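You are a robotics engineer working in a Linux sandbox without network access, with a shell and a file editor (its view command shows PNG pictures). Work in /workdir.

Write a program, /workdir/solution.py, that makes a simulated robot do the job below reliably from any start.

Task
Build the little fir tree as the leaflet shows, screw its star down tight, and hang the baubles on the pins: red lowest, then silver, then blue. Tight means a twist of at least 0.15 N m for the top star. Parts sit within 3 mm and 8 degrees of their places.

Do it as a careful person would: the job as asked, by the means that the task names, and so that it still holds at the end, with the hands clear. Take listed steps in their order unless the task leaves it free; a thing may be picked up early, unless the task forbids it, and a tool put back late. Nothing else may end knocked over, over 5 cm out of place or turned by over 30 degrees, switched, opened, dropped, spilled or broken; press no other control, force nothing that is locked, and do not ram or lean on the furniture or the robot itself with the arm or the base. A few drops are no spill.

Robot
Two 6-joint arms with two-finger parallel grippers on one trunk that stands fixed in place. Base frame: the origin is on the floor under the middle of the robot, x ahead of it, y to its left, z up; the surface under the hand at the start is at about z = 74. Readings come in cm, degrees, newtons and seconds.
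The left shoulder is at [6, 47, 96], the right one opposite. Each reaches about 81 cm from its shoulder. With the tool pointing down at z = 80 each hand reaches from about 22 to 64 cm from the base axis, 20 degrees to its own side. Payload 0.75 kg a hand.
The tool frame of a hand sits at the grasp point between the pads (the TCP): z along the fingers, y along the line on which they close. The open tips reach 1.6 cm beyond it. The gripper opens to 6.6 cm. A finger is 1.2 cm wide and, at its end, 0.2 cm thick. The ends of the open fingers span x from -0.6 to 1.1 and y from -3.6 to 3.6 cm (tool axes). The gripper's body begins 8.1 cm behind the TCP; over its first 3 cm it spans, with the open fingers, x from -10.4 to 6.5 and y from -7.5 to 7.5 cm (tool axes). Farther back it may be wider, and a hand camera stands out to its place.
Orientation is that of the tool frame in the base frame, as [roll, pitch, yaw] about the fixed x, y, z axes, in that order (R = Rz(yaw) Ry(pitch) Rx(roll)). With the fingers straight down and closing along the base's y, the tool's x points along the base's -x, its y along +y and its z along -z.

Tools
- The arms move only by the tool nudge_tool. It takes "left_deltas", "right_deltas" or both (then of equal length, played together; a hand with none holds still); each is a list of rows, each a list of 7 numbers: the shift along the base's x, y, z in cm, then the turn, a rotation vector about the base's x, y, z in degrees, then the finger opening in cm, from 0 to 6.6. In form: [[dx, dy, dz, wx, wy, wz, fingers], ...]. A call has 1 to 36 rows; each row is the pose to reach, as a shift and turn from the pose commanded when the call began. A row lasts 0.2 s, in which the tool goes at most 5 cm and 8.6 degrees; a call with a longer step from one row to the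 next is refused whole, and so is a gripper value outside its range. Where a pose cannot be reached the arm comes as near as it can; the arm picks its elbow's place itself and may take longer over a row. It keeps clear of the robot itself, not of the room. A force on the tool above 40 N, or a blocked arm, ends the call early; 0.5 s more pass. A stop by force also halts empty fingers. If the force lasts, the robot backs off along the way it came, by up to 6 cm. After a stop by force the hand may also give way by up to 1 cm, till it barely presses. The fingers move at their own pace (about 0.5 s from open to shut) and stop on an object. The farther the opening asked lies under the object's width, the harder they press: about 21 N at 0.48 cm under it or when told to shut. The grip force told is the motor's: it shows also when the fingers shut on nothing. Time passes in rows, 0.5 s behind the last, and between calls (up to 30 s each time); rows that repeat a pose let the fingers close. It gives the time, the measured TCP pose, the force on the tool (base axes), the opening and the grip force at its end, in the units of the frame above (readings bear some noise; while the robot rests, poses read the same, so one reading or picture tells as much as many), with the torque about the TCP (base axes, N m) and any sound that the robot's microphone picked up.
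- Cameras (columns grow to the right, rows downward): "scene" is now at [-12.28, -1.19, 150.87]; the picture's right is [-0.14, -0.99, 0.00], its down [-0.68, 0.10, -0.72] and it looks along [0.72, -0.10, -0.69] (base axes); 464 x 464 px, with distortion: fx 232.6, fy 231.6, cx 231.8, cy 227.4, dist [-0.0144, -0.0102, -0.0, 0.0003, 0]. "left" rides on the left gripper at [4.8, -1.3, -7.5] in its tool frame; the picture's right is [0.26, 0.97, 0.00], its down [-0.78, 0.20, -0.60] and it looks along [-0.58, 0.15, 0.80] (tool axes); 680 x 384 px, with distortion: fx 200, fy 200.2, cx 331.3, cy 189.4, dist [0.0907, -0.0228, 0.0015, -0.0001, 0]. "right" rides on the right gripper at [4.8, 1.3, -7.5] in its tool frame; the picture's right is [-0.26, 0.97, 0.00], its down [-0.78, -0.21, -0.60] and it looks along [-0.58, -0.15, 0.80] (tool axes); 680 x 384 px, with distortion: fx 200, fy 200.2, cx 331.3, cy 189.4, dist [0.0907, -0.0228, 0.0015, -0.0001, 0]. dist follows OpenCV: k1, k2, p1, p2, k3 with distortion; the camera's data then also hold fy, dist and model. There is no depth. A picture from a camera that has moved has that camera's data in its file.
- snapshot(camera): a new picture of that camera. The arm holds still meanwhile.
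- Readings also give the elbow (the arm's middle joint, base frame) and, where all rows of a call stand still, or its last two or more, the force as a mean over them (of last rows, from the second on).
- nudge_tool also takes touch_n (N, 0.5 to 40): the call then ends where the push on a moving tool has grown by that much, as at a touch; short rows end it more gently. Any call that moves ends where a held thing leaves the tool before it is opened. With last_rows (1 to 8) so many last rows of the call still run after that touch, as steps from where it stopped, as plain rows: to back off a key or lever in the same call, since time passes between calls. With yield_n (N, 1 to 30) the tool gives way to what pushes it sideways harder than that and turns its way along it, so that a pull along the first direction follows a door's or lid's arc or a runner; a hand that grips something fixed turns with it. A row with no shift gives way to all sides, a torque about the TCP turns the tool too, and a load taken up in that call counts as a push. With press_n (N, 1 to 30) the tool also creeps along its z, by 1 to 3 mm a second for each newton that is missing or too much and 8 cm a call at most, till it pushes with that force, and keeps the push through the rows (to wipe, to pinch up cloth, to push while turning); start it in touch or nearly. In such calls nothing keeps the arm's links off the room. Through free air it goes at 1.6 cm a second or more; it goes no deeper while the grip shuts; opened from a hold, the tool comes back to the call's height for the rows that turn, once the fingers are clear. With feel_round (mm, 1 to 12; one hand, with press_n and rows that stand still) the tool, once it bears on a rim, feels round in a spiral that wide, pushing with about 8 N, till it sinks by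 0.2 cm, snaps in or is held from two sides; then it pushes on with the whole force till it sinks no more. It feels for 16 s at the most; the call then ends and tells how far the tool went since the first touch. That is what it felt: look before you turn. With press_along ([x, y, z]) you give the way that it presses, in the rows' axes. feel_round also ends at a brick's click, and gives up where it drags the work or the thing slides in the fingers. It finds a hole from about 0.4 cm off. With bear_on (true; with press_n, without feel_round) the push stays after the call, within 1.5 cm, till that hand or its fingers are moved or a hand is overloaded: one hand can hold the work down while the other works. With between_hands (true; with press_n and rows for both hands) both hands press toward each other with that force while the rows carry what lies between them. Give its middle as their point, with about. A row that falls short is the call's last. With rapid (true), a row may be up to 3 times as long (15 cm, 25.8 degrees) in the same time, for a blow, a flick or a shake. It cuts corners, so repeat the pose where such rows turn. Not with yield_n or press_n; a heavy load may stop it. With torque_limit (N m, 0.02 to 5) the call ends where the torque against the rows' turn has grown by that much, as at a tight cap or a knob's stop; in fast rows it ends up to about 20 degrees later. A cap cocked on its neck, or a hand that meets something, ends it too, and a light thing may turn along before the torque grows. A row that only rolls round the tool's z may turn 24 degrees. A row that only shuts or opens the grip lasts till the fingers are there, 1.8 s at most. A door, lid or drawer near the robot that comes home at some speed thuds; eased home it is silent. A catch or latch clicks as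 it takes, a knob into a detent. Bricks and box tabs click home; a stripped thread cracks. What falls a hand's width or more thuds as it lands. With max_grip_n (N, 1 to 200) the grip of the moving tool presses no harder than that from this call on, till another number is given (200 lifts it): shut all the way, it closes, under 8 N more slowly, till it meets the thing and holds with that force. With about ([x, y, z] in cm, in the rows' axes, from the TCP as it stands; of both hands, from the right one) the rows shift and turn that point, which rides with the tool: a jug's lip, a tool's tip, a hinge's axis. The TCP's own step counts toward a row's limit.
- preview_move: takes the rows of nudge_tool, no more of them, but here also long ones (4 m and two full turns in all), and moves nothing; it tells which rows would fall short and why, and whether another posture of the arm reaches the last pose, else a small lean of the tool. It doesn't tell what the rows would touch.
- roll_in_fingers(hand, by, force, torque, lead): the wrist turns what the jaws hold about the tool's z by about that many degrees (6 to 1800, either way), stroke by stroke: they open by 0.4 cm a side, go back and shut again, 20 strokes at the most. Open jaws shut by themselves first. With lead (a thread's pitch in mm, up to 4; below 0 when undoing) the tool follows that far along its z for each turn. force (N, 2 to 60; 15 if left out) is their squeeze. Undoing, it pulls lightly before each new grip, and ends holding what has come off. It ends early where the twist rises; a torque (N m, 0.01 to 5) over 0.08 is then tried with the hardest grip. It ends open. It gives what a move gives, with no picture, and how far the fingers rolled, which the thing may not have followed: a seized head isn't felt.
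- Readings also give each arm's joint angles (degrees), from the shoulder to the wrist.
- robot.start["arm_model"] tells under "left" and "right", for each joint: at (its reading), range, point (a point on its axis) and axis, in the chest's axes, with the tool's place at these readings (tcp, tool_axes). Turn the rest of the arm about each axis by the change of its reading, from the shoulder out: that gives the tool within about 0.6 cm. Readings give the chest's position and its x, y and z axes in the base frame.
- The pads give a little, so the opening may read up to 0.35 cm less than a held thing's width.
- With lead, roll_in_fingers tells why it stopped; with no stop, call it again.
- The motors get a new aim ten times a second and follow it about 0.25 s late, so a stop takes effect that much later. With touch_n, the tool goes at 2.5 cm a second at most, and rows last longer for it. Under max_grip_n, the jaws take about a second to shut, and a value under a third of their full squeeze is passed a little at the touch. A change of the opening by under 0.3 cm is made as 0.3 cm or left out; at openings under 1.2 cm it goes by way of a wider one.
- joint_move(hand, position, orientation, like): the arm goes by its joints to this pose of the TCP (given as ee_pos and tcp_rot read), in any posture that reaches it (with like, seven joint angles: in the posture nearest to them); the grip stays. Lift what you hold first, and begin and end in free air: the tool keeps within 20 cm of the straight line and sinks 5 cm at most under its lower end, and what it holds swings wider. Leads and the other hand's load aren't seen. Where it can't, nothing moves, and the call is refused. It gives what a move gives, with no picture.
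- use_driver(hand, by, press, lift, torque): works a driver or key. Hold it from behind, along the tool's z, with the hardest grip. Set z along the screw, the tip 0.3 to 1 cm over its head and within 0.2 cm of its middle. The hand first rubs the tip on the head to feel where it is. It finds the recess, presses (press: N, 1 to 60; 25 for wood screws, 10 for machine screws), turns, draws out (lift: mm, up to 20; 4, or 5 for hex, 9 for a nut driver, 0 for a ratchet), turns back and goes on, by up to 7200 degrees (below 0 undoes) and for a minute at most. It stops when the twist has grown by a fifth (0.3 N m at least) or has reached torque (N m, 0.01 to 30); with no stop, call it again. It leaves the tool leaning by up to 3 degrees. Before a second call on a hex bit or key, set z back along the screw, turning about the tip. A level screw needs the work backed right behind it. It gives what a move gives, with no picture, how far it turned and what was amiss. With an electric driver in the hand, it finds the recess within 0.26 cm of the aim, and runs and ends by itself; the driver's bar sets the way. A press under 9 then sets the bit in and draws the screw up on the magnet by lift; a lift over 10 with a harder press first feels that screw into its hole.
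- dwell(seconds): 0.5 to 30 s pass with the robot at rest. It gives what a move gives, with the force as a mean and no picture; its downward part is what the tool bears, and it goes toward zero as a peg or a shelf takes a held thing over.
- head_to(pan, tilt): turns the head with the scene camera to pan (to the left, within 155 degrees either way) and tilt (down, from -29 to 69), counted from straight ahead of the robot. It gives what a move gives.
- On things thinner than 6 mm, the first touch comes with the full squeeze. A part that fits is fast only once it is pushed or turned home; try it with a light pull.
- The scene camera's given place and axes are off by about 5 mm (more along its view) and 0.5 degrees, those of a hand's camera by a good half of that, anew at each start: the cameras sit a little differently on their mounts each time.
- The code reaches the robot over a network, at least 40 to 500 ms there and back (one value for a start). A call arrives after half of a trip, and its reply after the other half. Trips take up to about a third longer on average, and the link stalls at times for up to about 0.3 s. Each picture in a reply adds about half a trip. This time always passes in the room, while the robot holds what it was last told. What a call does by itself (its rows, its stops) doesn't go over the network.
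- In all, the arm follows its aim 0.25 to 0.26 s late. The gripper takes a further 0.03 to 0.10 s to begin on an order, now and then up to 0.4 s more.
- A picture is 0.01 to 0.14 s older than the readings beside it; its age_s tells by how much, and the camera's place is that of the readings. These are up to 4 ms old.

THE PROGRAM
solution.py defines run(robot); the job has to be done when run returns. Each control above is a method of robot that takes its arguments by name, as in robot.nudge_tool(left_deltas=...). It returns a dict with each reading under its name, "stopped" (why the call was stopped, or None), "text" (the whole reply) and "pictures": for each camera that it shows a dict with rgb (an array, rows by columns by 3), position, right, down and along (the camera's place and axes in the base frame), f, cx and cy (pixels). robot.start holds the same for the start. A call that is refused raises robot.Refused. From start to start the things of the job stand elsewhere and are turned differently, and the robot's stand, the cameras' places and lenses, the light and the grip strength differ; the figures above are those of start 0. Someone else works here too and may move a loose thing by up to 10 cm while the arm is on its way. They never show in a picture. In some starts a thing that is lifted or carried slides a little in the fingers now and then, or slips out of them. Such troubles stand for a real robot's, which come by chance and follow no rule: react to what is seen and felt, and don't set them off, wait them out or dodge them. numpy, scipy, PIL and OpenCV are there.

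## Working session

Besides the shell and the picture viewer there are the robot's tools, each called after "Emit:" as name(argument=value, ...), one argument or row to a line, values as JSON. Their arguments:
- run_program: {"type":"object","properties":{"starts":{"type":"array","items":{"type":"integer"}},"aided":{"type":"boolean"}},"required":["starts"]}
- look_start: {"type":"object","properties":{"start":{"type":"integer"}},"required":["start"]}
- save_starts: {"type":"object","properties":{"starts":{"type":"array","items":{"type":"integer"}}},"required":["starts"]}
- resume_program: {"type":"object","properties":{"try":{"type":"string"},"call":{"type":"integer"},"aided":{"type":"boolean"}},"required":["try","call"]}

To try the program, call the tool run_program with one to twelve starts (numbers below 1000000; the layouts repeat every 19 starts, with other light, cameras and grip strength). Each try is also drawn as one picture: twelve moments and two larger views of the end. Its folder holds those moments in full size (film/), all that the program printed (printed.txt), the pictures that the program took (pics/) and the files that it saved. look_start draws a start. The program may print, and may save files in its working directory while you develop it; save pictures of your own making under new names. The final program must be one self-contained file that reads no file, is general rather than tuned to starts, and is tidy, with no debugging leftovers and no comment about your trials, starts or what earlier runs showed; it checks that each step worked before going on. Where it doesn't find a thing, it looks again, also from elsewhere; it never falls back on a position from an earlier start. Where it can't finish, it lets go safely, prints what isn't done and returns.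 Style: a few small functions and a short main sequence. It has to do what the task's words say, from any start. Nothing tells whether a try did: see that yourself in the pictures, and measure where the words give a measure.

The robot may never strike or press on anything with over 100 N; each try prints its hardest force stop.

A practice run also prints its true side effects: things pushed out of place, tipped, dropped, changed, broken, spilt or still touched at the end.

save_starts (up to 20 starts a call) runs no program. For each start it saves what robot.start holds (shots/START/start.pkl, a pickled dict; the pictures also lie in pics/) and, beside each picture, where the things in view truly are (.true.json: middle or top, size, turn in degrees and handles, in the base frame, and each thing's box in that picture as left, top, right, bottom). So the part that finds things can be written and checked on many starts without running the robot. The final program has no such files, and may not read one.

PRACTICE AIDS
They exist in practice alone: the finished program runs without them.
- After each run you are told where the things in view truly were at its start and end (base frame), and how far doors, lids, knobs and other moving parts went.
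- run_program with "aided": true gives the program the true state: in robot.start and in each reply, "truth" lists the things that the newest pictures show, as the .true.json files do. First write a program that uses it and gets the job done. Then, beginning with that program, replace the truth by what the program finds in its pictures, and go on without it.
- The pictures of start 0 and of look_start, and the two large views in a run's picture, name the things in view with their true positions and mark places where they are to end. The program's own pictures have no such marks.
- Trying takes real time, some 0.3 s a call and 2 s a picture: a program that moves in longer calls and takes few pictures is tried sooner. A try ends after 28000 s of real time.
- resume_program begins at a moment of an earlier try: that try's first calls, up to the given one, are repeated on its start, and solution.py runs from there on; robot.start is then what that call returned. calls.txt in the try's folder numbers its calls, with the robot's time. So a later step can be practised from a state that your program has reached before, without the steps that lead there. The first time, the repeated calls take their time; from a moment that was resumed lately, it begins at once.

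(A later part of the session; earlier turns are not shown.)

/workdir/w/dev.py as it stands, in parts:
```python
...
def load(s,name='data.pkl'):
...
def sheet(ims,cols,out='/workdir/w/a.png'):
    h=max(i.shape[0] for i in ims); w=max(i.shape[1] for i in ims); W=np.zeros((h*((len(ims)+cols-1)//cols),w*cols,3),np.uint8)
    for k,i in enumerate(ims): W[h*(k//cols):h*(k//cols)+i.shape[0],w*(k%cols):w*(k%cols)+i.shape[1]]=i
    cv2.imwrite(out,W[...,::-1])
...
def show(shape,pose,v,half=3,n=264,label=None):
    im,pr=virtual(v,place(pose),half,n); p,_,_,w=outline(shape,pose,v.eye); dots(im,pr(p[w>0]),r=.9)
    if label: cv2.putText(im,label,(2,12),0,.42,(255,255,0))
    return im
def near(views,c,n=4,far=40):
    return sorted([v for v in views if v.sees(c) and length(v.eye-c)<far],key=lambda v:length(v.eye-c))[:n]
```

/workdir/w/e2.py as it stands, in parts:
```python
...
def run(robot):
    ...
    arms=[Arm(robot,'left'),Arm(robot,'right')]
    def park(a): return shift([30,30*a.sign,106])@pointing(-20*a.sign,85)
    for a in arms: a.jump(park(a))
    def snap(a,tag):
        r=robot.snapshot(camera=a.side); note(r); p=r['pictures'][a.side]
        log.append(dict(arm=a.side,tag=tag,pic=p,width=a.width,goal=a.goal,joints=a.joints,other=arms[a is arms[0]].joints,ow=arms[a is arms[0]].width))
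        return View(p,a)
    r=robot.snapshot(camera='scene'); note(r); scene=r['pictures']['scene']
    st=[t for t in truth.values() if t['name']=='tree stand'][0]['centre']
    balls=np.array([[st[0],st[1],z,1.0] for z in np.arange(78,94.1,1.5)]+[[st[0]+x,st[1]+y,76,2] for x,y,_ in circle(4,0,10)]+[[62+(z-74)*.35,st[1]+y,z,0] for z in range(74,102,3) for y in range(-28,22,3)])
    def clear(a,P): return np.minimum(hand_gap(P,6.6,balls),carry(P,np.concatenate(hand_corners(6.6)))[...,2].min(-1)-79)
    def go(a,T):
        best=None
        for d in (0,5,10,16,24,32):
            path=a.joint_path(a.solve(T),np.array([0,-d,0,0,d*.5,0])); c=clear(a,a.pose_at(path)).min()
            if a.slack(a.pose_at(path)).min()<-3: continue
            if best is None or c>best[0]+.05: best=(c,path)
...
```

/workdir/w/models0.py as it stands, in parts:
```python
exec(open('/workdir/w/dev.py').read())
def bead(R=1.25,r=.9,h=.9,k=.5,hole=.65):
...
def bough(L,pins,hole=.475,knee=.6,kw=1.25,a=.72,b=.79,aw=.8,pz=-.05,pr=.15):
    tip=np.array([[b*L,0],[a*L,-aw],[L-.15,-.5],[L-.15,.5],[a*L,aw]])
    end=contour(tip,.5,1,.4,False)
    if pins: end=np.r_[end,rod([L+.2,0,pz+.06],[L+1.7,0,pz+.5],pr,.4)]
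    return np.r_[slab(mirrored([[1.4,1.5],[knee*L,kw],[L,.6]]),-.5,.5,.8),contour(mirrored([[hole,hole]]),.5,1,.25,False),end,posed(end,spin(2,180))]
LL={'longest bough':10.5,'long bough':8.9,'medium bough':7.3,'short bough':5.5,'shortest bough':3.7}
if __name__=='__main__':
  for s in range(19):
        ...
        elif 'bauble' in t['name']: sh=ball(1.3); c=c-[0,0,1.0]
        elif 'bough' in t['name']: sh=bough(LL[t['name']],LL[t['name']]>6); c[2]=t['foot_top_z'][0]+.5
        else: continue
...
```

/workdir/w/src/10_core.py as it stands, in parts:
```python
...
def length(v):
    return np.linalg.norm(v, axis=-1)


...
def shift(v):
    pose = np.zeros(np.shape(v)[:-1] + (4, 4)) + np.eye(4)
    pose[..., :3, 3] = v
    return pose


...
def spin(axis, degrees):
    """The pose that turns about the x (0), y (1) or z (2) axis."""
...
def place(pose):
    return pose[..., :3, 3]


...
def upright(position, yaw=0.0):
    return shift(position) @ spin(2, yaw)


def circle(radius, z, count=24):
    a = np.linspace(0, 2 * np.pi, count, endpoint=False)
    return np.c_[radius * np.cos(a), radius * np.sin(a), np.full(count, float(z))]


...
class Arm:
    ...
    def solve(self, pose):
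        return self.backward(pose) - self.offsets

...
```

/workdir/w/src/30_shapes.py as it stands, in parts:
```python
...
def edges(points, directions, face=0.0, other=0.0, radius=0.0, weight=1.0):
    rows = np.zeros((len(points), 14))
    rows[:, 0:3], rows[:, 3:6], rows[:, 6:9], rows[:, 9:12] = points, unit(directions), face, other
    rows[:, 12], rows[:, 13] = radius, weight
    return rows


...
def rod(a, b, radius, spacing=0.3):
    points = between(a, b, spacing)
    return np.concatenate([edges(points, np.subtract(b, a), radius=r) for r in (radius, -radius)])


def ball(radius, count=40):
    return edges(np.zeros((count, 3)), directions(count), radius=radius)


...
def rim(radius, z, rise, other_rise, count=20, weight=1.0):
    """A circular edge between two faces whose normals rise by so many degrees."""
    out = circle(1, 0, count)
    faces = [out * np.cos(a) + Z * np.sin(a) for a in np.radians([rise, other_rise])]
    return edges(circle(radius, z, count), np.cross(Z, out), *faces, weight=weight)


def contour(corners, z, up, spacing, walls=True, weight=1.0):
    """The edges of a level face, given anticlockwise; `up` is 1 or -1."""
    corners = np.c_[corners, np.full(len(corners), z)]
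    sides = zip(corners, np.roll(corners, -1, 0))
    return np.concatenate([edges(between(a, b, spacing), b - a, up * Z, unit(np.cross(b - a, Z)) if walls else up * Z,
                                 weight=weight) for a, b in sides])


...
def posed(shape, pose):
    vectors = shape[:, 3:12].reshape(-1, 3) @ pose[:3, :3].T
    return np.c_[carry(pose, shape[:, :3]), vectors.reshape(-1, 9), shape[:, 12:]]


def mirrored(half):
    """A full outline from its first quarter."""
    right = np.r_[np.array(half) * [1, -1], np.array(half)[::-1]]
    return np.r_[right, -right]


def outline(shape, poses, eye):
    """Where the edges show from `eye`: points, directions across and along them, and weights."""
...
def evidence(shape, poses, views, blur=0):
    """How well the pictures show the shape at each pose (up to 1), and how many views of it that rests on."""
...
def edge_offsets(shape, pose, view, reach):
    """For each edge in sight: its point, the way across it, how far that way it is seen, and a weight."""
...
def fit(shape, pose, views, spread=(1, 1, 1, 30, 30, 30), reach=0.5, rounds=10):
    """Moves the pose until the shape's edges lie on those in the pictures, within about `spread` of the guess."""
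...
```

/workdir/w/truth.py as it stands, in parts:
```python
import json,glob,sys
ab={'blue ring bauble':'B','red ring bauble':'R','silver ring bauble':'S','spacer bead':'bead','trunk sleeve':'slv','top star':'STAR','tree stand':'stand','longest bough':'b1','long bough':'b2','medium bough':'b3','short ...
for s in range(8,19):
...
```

View /workdir/w/a.png

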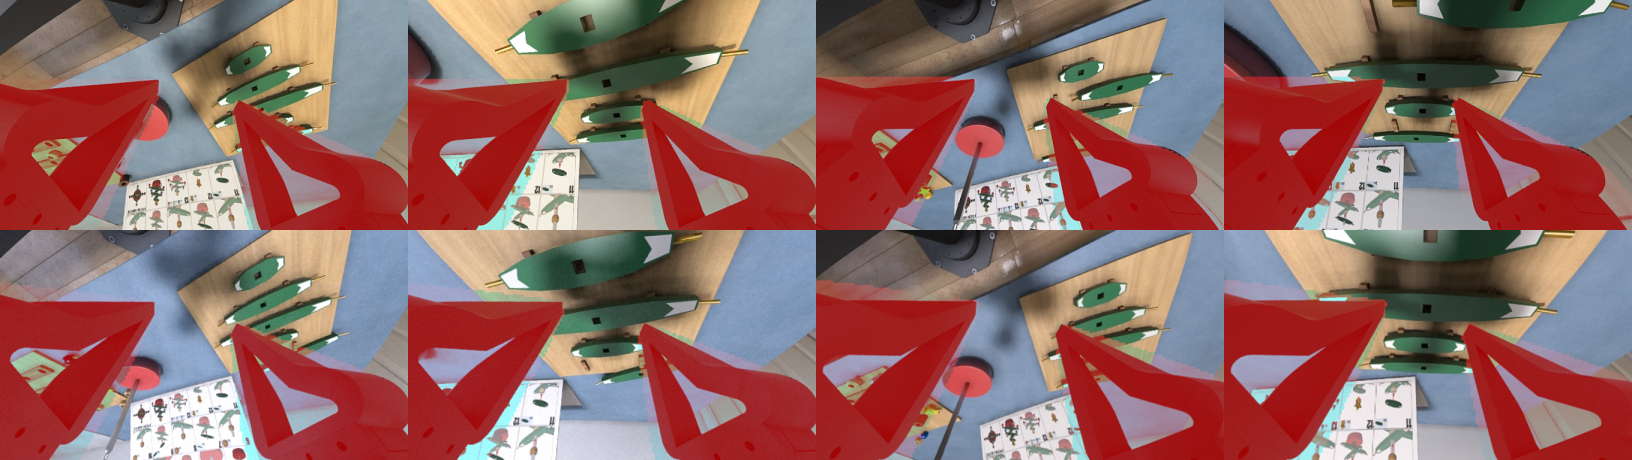

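```bash
cd /workdir && cat > w/fitpar.py <<'EOF'
def regress(make,p0,inst,rounds=4,spread=(1,1,1,30,30,30)):
    "inst: list of [pose,views]; refines poses and params jointly"
    p=dict(p0); keys=list(p)
    for it in range(rounds):
        sh=make(**p); H=np.eye(len(keys))*30; g=np.zeros(len(keys))
        alt=[make(**{**p,k:p[k]+.002}) for k in keys]
        for e in inst:
            e[0]=T=fit(sh,e[0],e[1],spread,reach=.25,rounds=4); J=[];O=[];W=[]
            for v in e[1]:
                pts,ac,off,w=edge_offsets(sh,T,v,.12); allp=outline(sh,T,v.eye)[0]
                if not len(pts): continue
                idx=length(pts[:,None]-allp).argmin(1)
                d=[((outline(a,T,v.eye)[0][idx]-pts)*ac).sum(1)/.002 if len(a)==len(sh) else np.zeros(len(pts)) for a in alt]
                J.append(np.c_[np.array(d).T,ac,np.radians(np.cross(pts-place(T),ac))]); O.append(off); W.append(w/(1+(off/.08)**2))
            J,O,W=map(np.concatenate,(J,O,W)); A=J.T@(J*W[:,None]); b=J.T@(W*O); n=len(keys)
            A[n:,n:]+=np.diag(np.array(spread,float)**-2*5); K=A[:n,n:]@np.linalg.inv(A[n:,n:]); H+=A[:n,:n]-K@A[n:,:n]; g+=b[:n]-K@b[n:]
        st=np.clip(np.linalg.solve(H,g)*1.3,-.12,.12)
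        for k,s in zip(keys,st): p[k]=round(float(p[k]+s),3)
    print(make.__name__,p,'ev %.2f'%np.mean([evidence(make(**p),*e)[0] for e in inst]),len(inst)); return p
EOF
cat > w/t.py <<'EOF'
exec(open('/workdir/w/dev.py').read()); exec(open('/workdir/w/fitpar.py').read())
exec(open('/workdir/w/models0.py').read().split("if __name__")[0])
RG=pickle.load(open('w/rigid.pkl','rb')); I={}
for s in (1,10,12,14,15,16):
    D,arms,views=load(s)
    for t in D['truth']:
        c=np.array(t['centre']); n=t['name']
        if t['tilt'] not in (0,180) and 'star' not in n: continue
        if 'bauble' in n: c=c-[0,0,1.0]; n='bauble'
        if 'bough' in n: c[2]=t['foot_top_z'][0]+.5
        if 'stand' in n: c[2]=74
        T=RG[s]@upright(c,t['yaw']); vs=near(views,place(T),4,24)
        if 'stand' in n: vs=[v for v in views if v.tag=='post']+near(views,place(T)+[0,0,4],4,28)
        if vs: I.setdefault(n,[]).append([T,vs])
def sleeve(R=1.5,h=1.3,hole=.65): return np.concatenate([rod(-h*Z,h*Z,R)]+[np.r_[rim(hole,s*h,s*90,s*90,16),rim(R,s*h,s*90,0,24)] for s in (1,-1)])
def bauble(R=1.3,cr=.4,ch=1.7,rz=2.45,rr=.75,w=.1,ax=0):
    c=circle(1,0,20); ring=np.concatenate([edges(rr*c,np.cross(Z,c),radius=r) for r in (w,-w)])
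    return np.r_[ball(R),rod(1.3*Z,1.6*Z,cr,.15),rim(cr,ch,90,0,10),posed(ring,shift(rz*Z)@spin(2,AX)@spin(0,90))]
def stand(R=5.9,r=5.7,h=4,f=.6,w=.45,k=18.1,k2=18.6,sr=.26,top=19.8):
    sq=mirrored([[w,w]]); post=[edges(np.c_[np.tile(c,(16,1)),np.linspace(5,17.8,16)],Z,X*np.sign(c[0]),Y*np.sign(c[1])) for c in sq]
    return np.concatenate(post+[rim(R,0,0,0,40),rim(R,f,0,30,40),rim(r,h,0,90,40),contour(sq,k,1,.3),rod(18.8*Z,19.6*Z,sr,.15),rim(.2,top,90,45,8)])
regress(bead,dict(R=1.25,r=.9,h=.9,k=.5,hole=.65),I['spacer bead'])
regress(sleeve,dict(R=1.5,h=1.3,hole=.65),I['trunk sleeve'])
for AX in (0,90): print(AX,np.mean([evidence(bauble(),*e)[0] for e in I['bauble']]))
AX=max((0,90),key=lambda a:globals().update(AX=a) or np.mean([evidence(bauble(),*e)[0] for e in I['bauble']]))
pb=regress(bauble,dict(R=1.3,cr=.4,ch=1.7,rz=2.45,rr=.75,w=.1),I['bauble'])
for n,L in LL.items():
    def b(L,**k): return bough(L,L>6,**k)
    regress(b,dict(L=L,hole=.475,knee=.6,kw=1.25,a=.72,b=.79,aw=.8,pz=-.05,pr=.15),I[n])
ps=regress(stand,dict(R=5.9,r=5.7,h=4,f=.6,w=.45,k=18.1,sr=.26,top=19.8),I['tree stand'],6,(.5,.5,.05,.2,.2,5))
ims=[]
for T,vs in I['tree stand'][:2]:
    for v in vs[-4:-1]: ims.append(show(stand(**ps),T,v,8,400))
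for T,vs in I['bauble'][:2]: ims.append(show(bauble(**pb),T,vs[0],3.5,400))
sheet(ims,4)
EOF
time python w/t.py
```

```text
bead {'R': 1.25, 'r': 0.948, 'h': 0.907, 'k': 0.484, 'hole': 0.647} ev 0.68 22
sleeve {'R': 1.499, 'h': 1.282, 'hole': 0.642} ev 0.72 4
0 0.24780101411311062
90 0.4839050241487346
bauble {'R': 1.276, 'cr': 0.375, 'ch': 1.608, 'rz': 2.4, 'rr': 0.752, 'w': 0.085} ev 0.52 24
b {'L': 10.504, 'hole': 0.472, 'knee': 0.595, 'kw': 1.258, 'a': 0.715, 'b': 0.8, 'aw': 0.832, 'pz': -0.101, 'pr': 0.14} ev 0.70 6
b {'L': 8.884, 'hole': 0.463, 'knee': 0.601, 'kw': 1.259, 'a': 0.711, 'b': 0.801, 'aw': 0.852, 'pz': -0.064, 'pr': 0.13} ev 0.70 3
b {'L': 7.288, 'hole': 0.471, 'knee': 0.604, 'kw': 1.247, 'a': 0.715, 'b': 0.801, 'aw': 0.834, 'pz': -0.175, 'pr': 0.12} ev 0.70 6
b {'L': 5.48, 'hole': 0.466, 'knee': 0.599, 'kw': 1.26, 'a': 0.714, 'b': 0.801, 'aw': 0.838, 'pz': -0.05, 'pr': 0.15} ev 0.71 6
b {'L': 3.678, 'hole': 0.469, 'knee': 0.607, 'kw': 1.259, 'a': 0.713, 'b': 0.803, 'aw': 0.843, 'pz': -0.05, 'pr': 0.15} ev 0.75 6
stand {'R': 5.869, 'r': 5.813, 'h': 3.915, 'f': 0.644, 'w': 0.444, 'k': 18.232, 'sr': 0.289, 'top': 19.755} ev 0.58 6
real	0m24.754s
user	0m22.605s
sys	0m2.375s
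```

View /workdir/w/a.png

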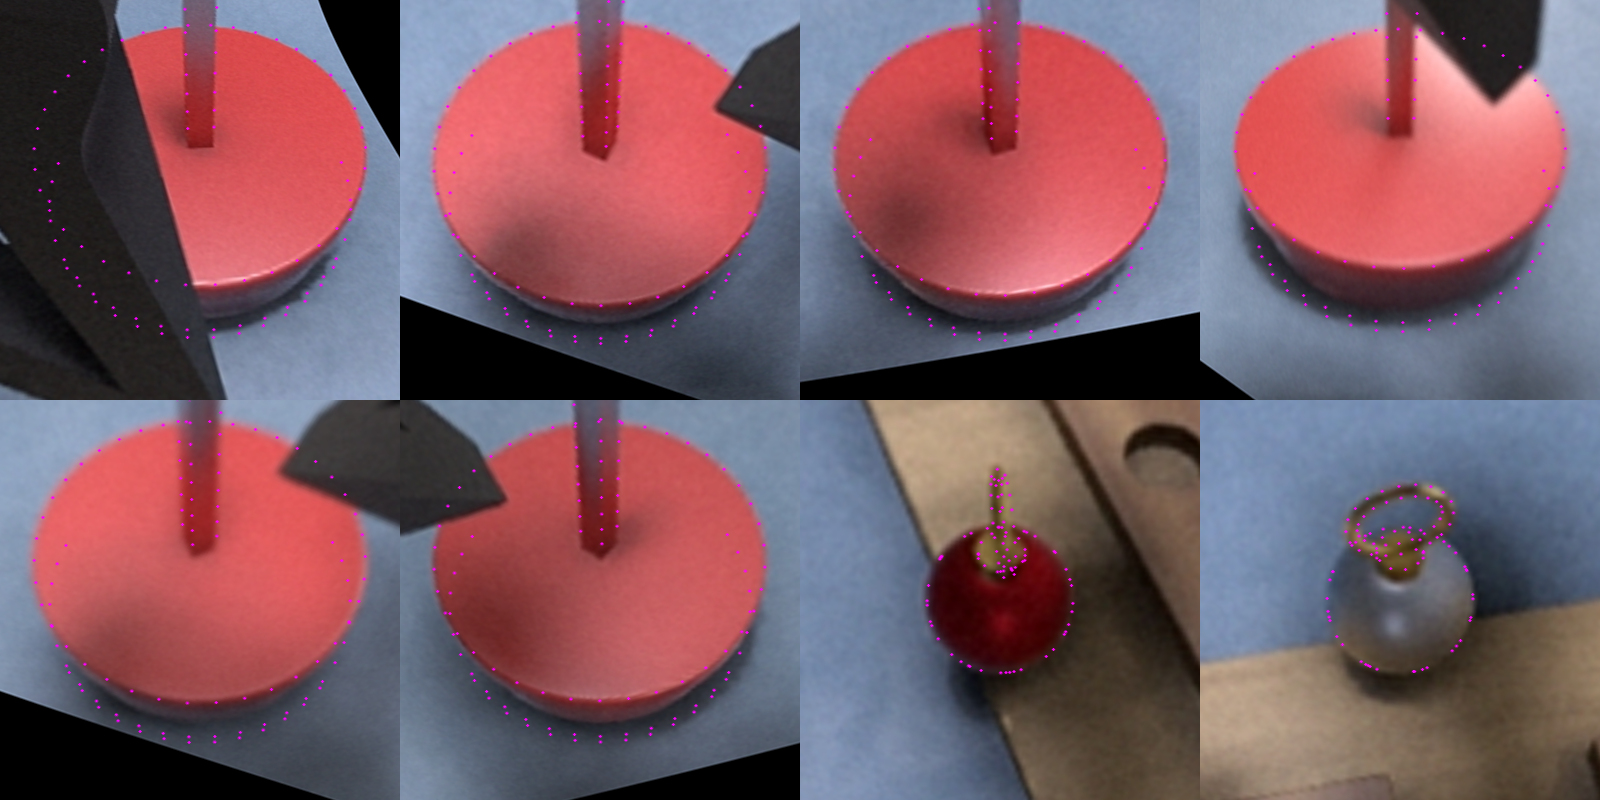

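```bash
cd /workdir && ls -la w w/src && cat w/build.sh && cat w/src/10_core.py
```

```text
w:
total 160788
drwxr-xr-x 3 agent agent     4096 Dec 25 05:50 .
drwxr-xr-x 8 agent agent     4096 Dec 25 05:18 ..
-rw-r--r-- 1 agent agent  1229788 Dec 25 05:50 a.png
-rw-r--r-- 1 agent agent     4188 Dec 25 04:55 ba.py
-rw-r--r-- 1 agent agent 54442201 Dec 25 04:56 ba_010_start1.pkl
-rw-r--r-- 1 agent agent 54321535 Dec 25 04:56 ba_010_start3.pkl
-rw-r--r-- 1 agent agent 54540514 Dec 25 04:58 ba_010_start8.pkl
-rwxr-xr-x 1 agent agent      156 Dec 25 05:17 build.sh
-rw-r--r-- 1 agent agent     8355 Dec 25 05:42 cal.py
-rw-r--r-- 1 agent agent     3193 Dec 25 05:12 design.py
-rw-r--r-- 1 agent agent     2104 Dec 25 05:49 dev.py
-rw-r--r-- 1 agent agent     1538 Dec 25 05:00 e1.py
-rw-r--r-- 1 agent agent     4007 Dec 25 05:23 e2.py
-rw-r--r-- 1 agent agent     2044 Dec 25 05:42 e3.py
-rw-r--r-- 1 agent agent     2473 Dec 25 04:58 fitm.py
-rw-r--r-- 1 agent agent     1935 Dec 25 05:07 fitm2.py
-rw-r--r-- 1 agent agent     1329 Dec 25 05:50 fitpar.py
-rw-r--r-- 1 agent agent     3301 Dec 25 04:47 lib0.py
-rw-r--r-- 1 agent agent     2941 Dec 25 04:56 mask.png
-rw-r--r-- 1 agent agent      587 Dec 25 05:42 mkcal.py
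-rw-r--r-- 1 agent agent     1469 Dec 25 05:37 models0.py
-rw-r--r-- 1 agent agent     3200 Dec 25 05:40 rigid.pkl
-rw-r--r-- 1 agent agent      690 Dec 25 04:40 sheet.py
drwxr-xr-x 2 agent agent     4096 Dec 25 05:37 src
-rw-r--r-- 1 agent agent     2365 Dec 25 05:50 t.py
-rw-r--r-- 1 agent agent      692 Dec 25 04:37 truth.py

w/src:
total 40
drwxr-xr-x 2 agent agent  4096 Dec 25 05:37 .
drwxr-xr-x 3 agent agent  4096 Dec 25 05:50 ..
-rw-r--r-- 1 agent agent 10074 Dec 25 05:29 10_core.py
-rw-r--r-- 1 agent agent  1816 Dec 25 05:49 15_room.py
-rw-r--r-- 1 agent agent  6395 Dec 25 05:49 20_view.py
-rw-r--r-- 1 agent agent  6231 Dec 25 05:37 30_shapes.py
#!/bin/bash
# usage: build.sh tail.py  -> solution.py
cd /workdir; cat w/src/*.py "$@" > solution.py; python -m py_compile solution.py && wc -l solution.py
"""Builds the fir tree, screws its star down and hangs the baubles.

The arms first calibrate themselves from their own pictures. From then on all
poses are true ones: 4x4 matrices in the base frame, in cm and degrees.
"""
import itertools
import warnings

import cv2
import numpy as np
from scipy import ndimage
from scipy.optimize import least_squares
from scipy.spatial import ConvexHull
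from scipy.spatial.transform import Rotation

X, Y, Z = np.eye(3)
OPEN = 6.6


class Trouble(Exception):
    """A step did not work."""


# ---------------------------------------------------------------- geometry

def unit(v):
    return v / (np.linalg.norm(v, axis=-1, keepdims=True) + 1e-12)


def length(v):
    return np.linalg.norm(v, axis=-1)


def angle(a, b):
    return np.degrees(np.arccos(np.clip((unit(a) * unit(b)).sum(-1), -1, 1)))


def heading(v):
    return np.degrees(np.arctan2(v[..., 1], v[..., 0]))


def wrap(degrees, period=360):
    return (degrees + period / 2) % period - period / 2


def shift(v):
    pose = np.zeros(np.shape(v)[:-1] + (4, 4)) + np.eye(4)
    pose[..., :3, 3] = v
    return pose


def turn(vector):
    """The pose that turns by a rotation vector."""
    pose = shift(np.zeros(np.shape(vector)))
    matrix = Rotation.from_rotvec(np.reshape(vector, (-1, 3)), degrees=True).as_matrix()
    pose[..., :3, :3] = matrix.reshape(pose.shape[:-2] + (3, 3))
    return pose


def spin(axis, degrees):
    """The pose that turns about the x (0), y (1) or z (2) axis."""
    radians = np.radians(degrees)
    pose = np.zeros(np.shape(degrees) + (4, 4)) + np.eye(4)
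    i, j = (axis + 1) % 3, (axis + 2) % 3
    pose[..., i, i] = pose[..., j, j] = np.cos(radians)
    pose[..., j, i], pose[..., i, j] = np.sin(radians), -np.sin(radians)
    return pose


def place(pose):
    return pose[..., :3, 3]


def rotation_of(pose):
    return Rotation.from_matrix(pose[..., :3, :3]).as_rotvec(degrees=True)


def inverse(pose):
    return np.linalg.inv(pose)


def carry(pose, points):
    return points @ np.swapaxes(pose[..., :3, :3], -1, -2) + place(pose)[..., None, :]


def moved(pose, by):
    """The pose shifted by by[:3] and turned about its own origin by by[3:]."""
    by = np.asarray(by, float)
    return shift(place(pose) + by[..., :3]) @ turn(by[..., 3:]) @ shift(-place(pose)) @ pose


def difference(pose, origin):
    """What `moved` needs to take origin to pose."""
    return np.r_[place(pose) - place(origin), rotation_of(pose @ inverse(origin))]


def pointing(towards, pitch, roll=0.0):
    """A tool heading `towards`, `pitch` below level, with its camera on the near side."""
    return spin(2, towards) @ spin(1, 90.0 + np.asarray(pitch)) @ spin(2, roll)


def upright(position, yaw=0.0):
    return shift(position) @ spin(2, yaw)


def circle(radius, z, count=24):
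    a = np.linspace(0, 2 * np.pi, count, endpoint=False)
    return np.c_[radius * np.cos(a), radius * np.sin(a), np.full(count, float(z))]


def grid(*axes):
    return np.stack(np.meshgrid(*axes, indexing='ij'), -1).reshape(-1, len(axes))


# -------------------------------------------------------------------- arms

class Arm:
    """One arm. Joint vectors are motor readings; `offsets` make them true angles."""

    UPPER, FORE, HAND, BEND = 30.59, 30.0, 19.97, 11.31
    LOW = np.array([-170, -60, 24, -160, 14, -168])
    HIGH = np.array([170, 66, 172, 160, 120, 168])

    def __init__(self, robot, side):
        self.robot, self.side = robot, side
        self.sign = 1 if side == 'left' else -1
        waist = robot.start['arm_model'][side]['point'][1]
        self.shoulder = np.add(waist, robot.start['chest position'])
        self.offsets = np.zeros(6)
        self.take(robot.start)
        self.aim = self.reading
        self.goal = self.joints
        self.opening = OPEN
        self.given_mount = inverse(self.reading) @ camera_pose(robot.start['pictures'][side])
        self.mount = self.given_mount

    def forward(self, q):
        q = np.moveaxis(np.asarray(q, float), -1, 0)
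        elbow = shift(self.shoulder) @ spin(2, -self.sign * q[0]) @ spin(1, q[1] + self.BEND) @ shift(self.UPPER * Z)
        wrist = elbow @ spin(1, q[2] - self.BEND) @ shift(self.FORE * Z) @ spin(2, -self.sign * q[3])
        return wrist @ spin(1, q[4]) @ spin(2, -self.sign * q[5]) @ shift(self.HAND * Z)

    def backward(self, pose):
        wrist = place(pose) - self.HAND * pose[..., :3, 2] - self.shoulder
        span, waist = length(wrist), heading(wrist)
        a, b = self.UPPER, self.FORE
        elbow = np.degrees(np.arccos(np.clip((span ** 2 - a * a - b * b) / (2 * a * b), -1, 1)))
        lift = np.degrees(np.arccos(np.clip((span ** 2 + a * a - b * b) / (2 * a * span), -1, 1)))
        lean = angle(wrist, Z) - lift
        m = spin(1, -lean - elbow) @ spin(2, -waist) @ pose
        twist, roll = heading(m[..., :3, 2]), heading(m[..., 2, :3] * [-1, 1, 1])
        return np.stack([-self.sign * waist, lean - self.BEND, elbow + self.BEND,
                         -self.sign * twist, angle(m[..., :3, 2], Z), -self.sign * roll], -1)

    def pose_at(self, q):
        return self.forward(q + self.offsets)

    def solve(self, pose):
        return self.backward(pose) - self.offsets

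    def slack(self, pose):
        """Degrees left to the nearest joint limit; negative where out of reach."""
        q = self.solve(pose)
        return np.minimum(q - self.LOW, self.HIGH - q).min(-1)

    def bearing(self, point):
        return heading(point - self.shoulder)

    @property
    def pose(self):
        return self.pose_at(self.joints)

    def take(self, reply):
        side = self.side
        self.reading = shift(reply[side + '_ee_pos'])
        self.reading[:3, :3] = Rotation.from_euler('xyz', reply[side + '_tcp_rot'], degrees=True).as_matrix()
        self.joints = self.backward(self.reading)
        self.force = np.array(reply[side + '_force'])
        self.torque = np.array(reply[side + '_torque'])
        self.width = reply[side + '_grip_width']

    def command(self, q, travel):
        """The joint aim that makes up for sag, and for friction against `travel`."""
        reach = length((place(self.forward(q) @ shift(-self.HAND * Z)) - self.shoulder)[:2])
        sag = np.array([0, 0.026 * reach, 0.35, 0, 0.05, 0])
        friction = np.array([0.14, 0.0175 * reach, 0.3, 0.18, 0.24, 0.12])
        return q - sag + friction * np.clip(travel / 0.1, -1, 1)

    def aims(self, path):
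        """The poses to command, one a row, along a list of joint vectors."""
        aims, last, travel = [self.aim], self.joints, np.zeros(6)
        for q in path:
            if np.any(q != last):
                travel = q - last
            by = difference(self.forward(self.command(q, travel)), aims[-1])
            count = int(max(length(by[:3]) / 4.7, length(by[3:]) / 8.2)) + 1
            aims += [moved(aims[-1], by * (k + 1) / count) for k in range(count)]
            last = q
        return aims[1:]

    def follow(self, path, **options):
        """Runs along a list of joint vectors; returns why it stopped early, or None."""
        aims = self.aims(path)
        for first in range(0, len(aims), 36):
            piece = aims[first:first + 36]
            rows = [[*difference(aim, self.aim).tolist(), self.opening] for aim in piece]
            reply = self.robot.nudge_tool(**{self.side + '_deltas': rows}, **options)
            self.take(reply)
            self.aim, self.goal = piece[-1], path[-1]
            if reply['stopped'] or f'{self.side} hand out of reach' in reply['text']:
                self.anchor()
                return reply['stopped'] or 'out of reach'
        return None

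    def anchor(self):
        """Restarts the commanded pose from the measured one."""
        self.aim, self.goal = self.reading, self.joints

    def joint_path(self, q, detour=0.0, count=1):
        """Evenly timed joint vectors that lead to q, bulging out by `detour` on the way."""
        t = np.linspace(0, 1, 41)[:, None]
        way = self.goal + t * (q - self.goal) + (1 - (2 * t - 1) ** 4) * detour
        poses = self.forward(way)
        rows = np.maximum(length(np.diff(place(poses), axis=0)) / 3.0,
                          length(rotation_of(poses[1:] @ inverse(poses[:-1]))) / 5.5)
        clock = np.r_[0, np.cumsum(rows + 1e-6)]
        ticks = np.linspace(0, clock[-1], max(count, int(np.ceil(clock[-1]))) + 1)[1:]
        return np.array([np.interp(ticks, clock, joint) for joint in way.T]).T

    def line_path(self, poses, step=2.0):
        path, start = [], self.pose_at(self.goal)
        for pose in poses:
            by = difference(pose, start)
            count = max(1, int(np.ceil(max(length(by[:3]) / step, length(by[3:]) / min(5.5, 4 * step)))))
            path += [self.solve(moved(start, by * (k + 1) / count)) for k in range(count)]
            start = pose
        return path

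    def line(self, *poses, step=2.0, **options):
        return self.follow(self.line_path(poses, step), **options)

    def jump(self, pose):
        """Goes there by the robot's own joint move, which also fixes the commanded pose."""
        q = self.solve(pose)
        aim = self.forward(self.command(q, np.zeros(6)))
        euler = Rotation.from_matrix(aim[:3, :3]).as_euler('xyz', degrees=True)
        self.take(self.robot.joint_move(hand=self.side, position=place(aim).tolist(),
                                        orientation=euler.tolist(), like=np.insert(q, 2, 0).tolist()))
        self.aim, self.goal = aim, q

    def grip(self, opening, **options):
        self.opening = float(np.clip(opening, 0, OPEN))
        rows = [[0.0] * 6 + [self.opening]] * 2
        self.take(self.robot.nudge_tool(**{self.side + '_deltas': rows}, **options))

    def look(self):
        return View(self.robot.snapshot(camera=self.side)['pictures'][self.side], self)


def camera_pose(picture):
    axes = np.array([picture['right'], picture['down'], picture['along']]).T
    pose = shift(picture['position'])
    pose[:3, :3] = Rotation.from_matrix(axes).as_matrix()
    return pose
```

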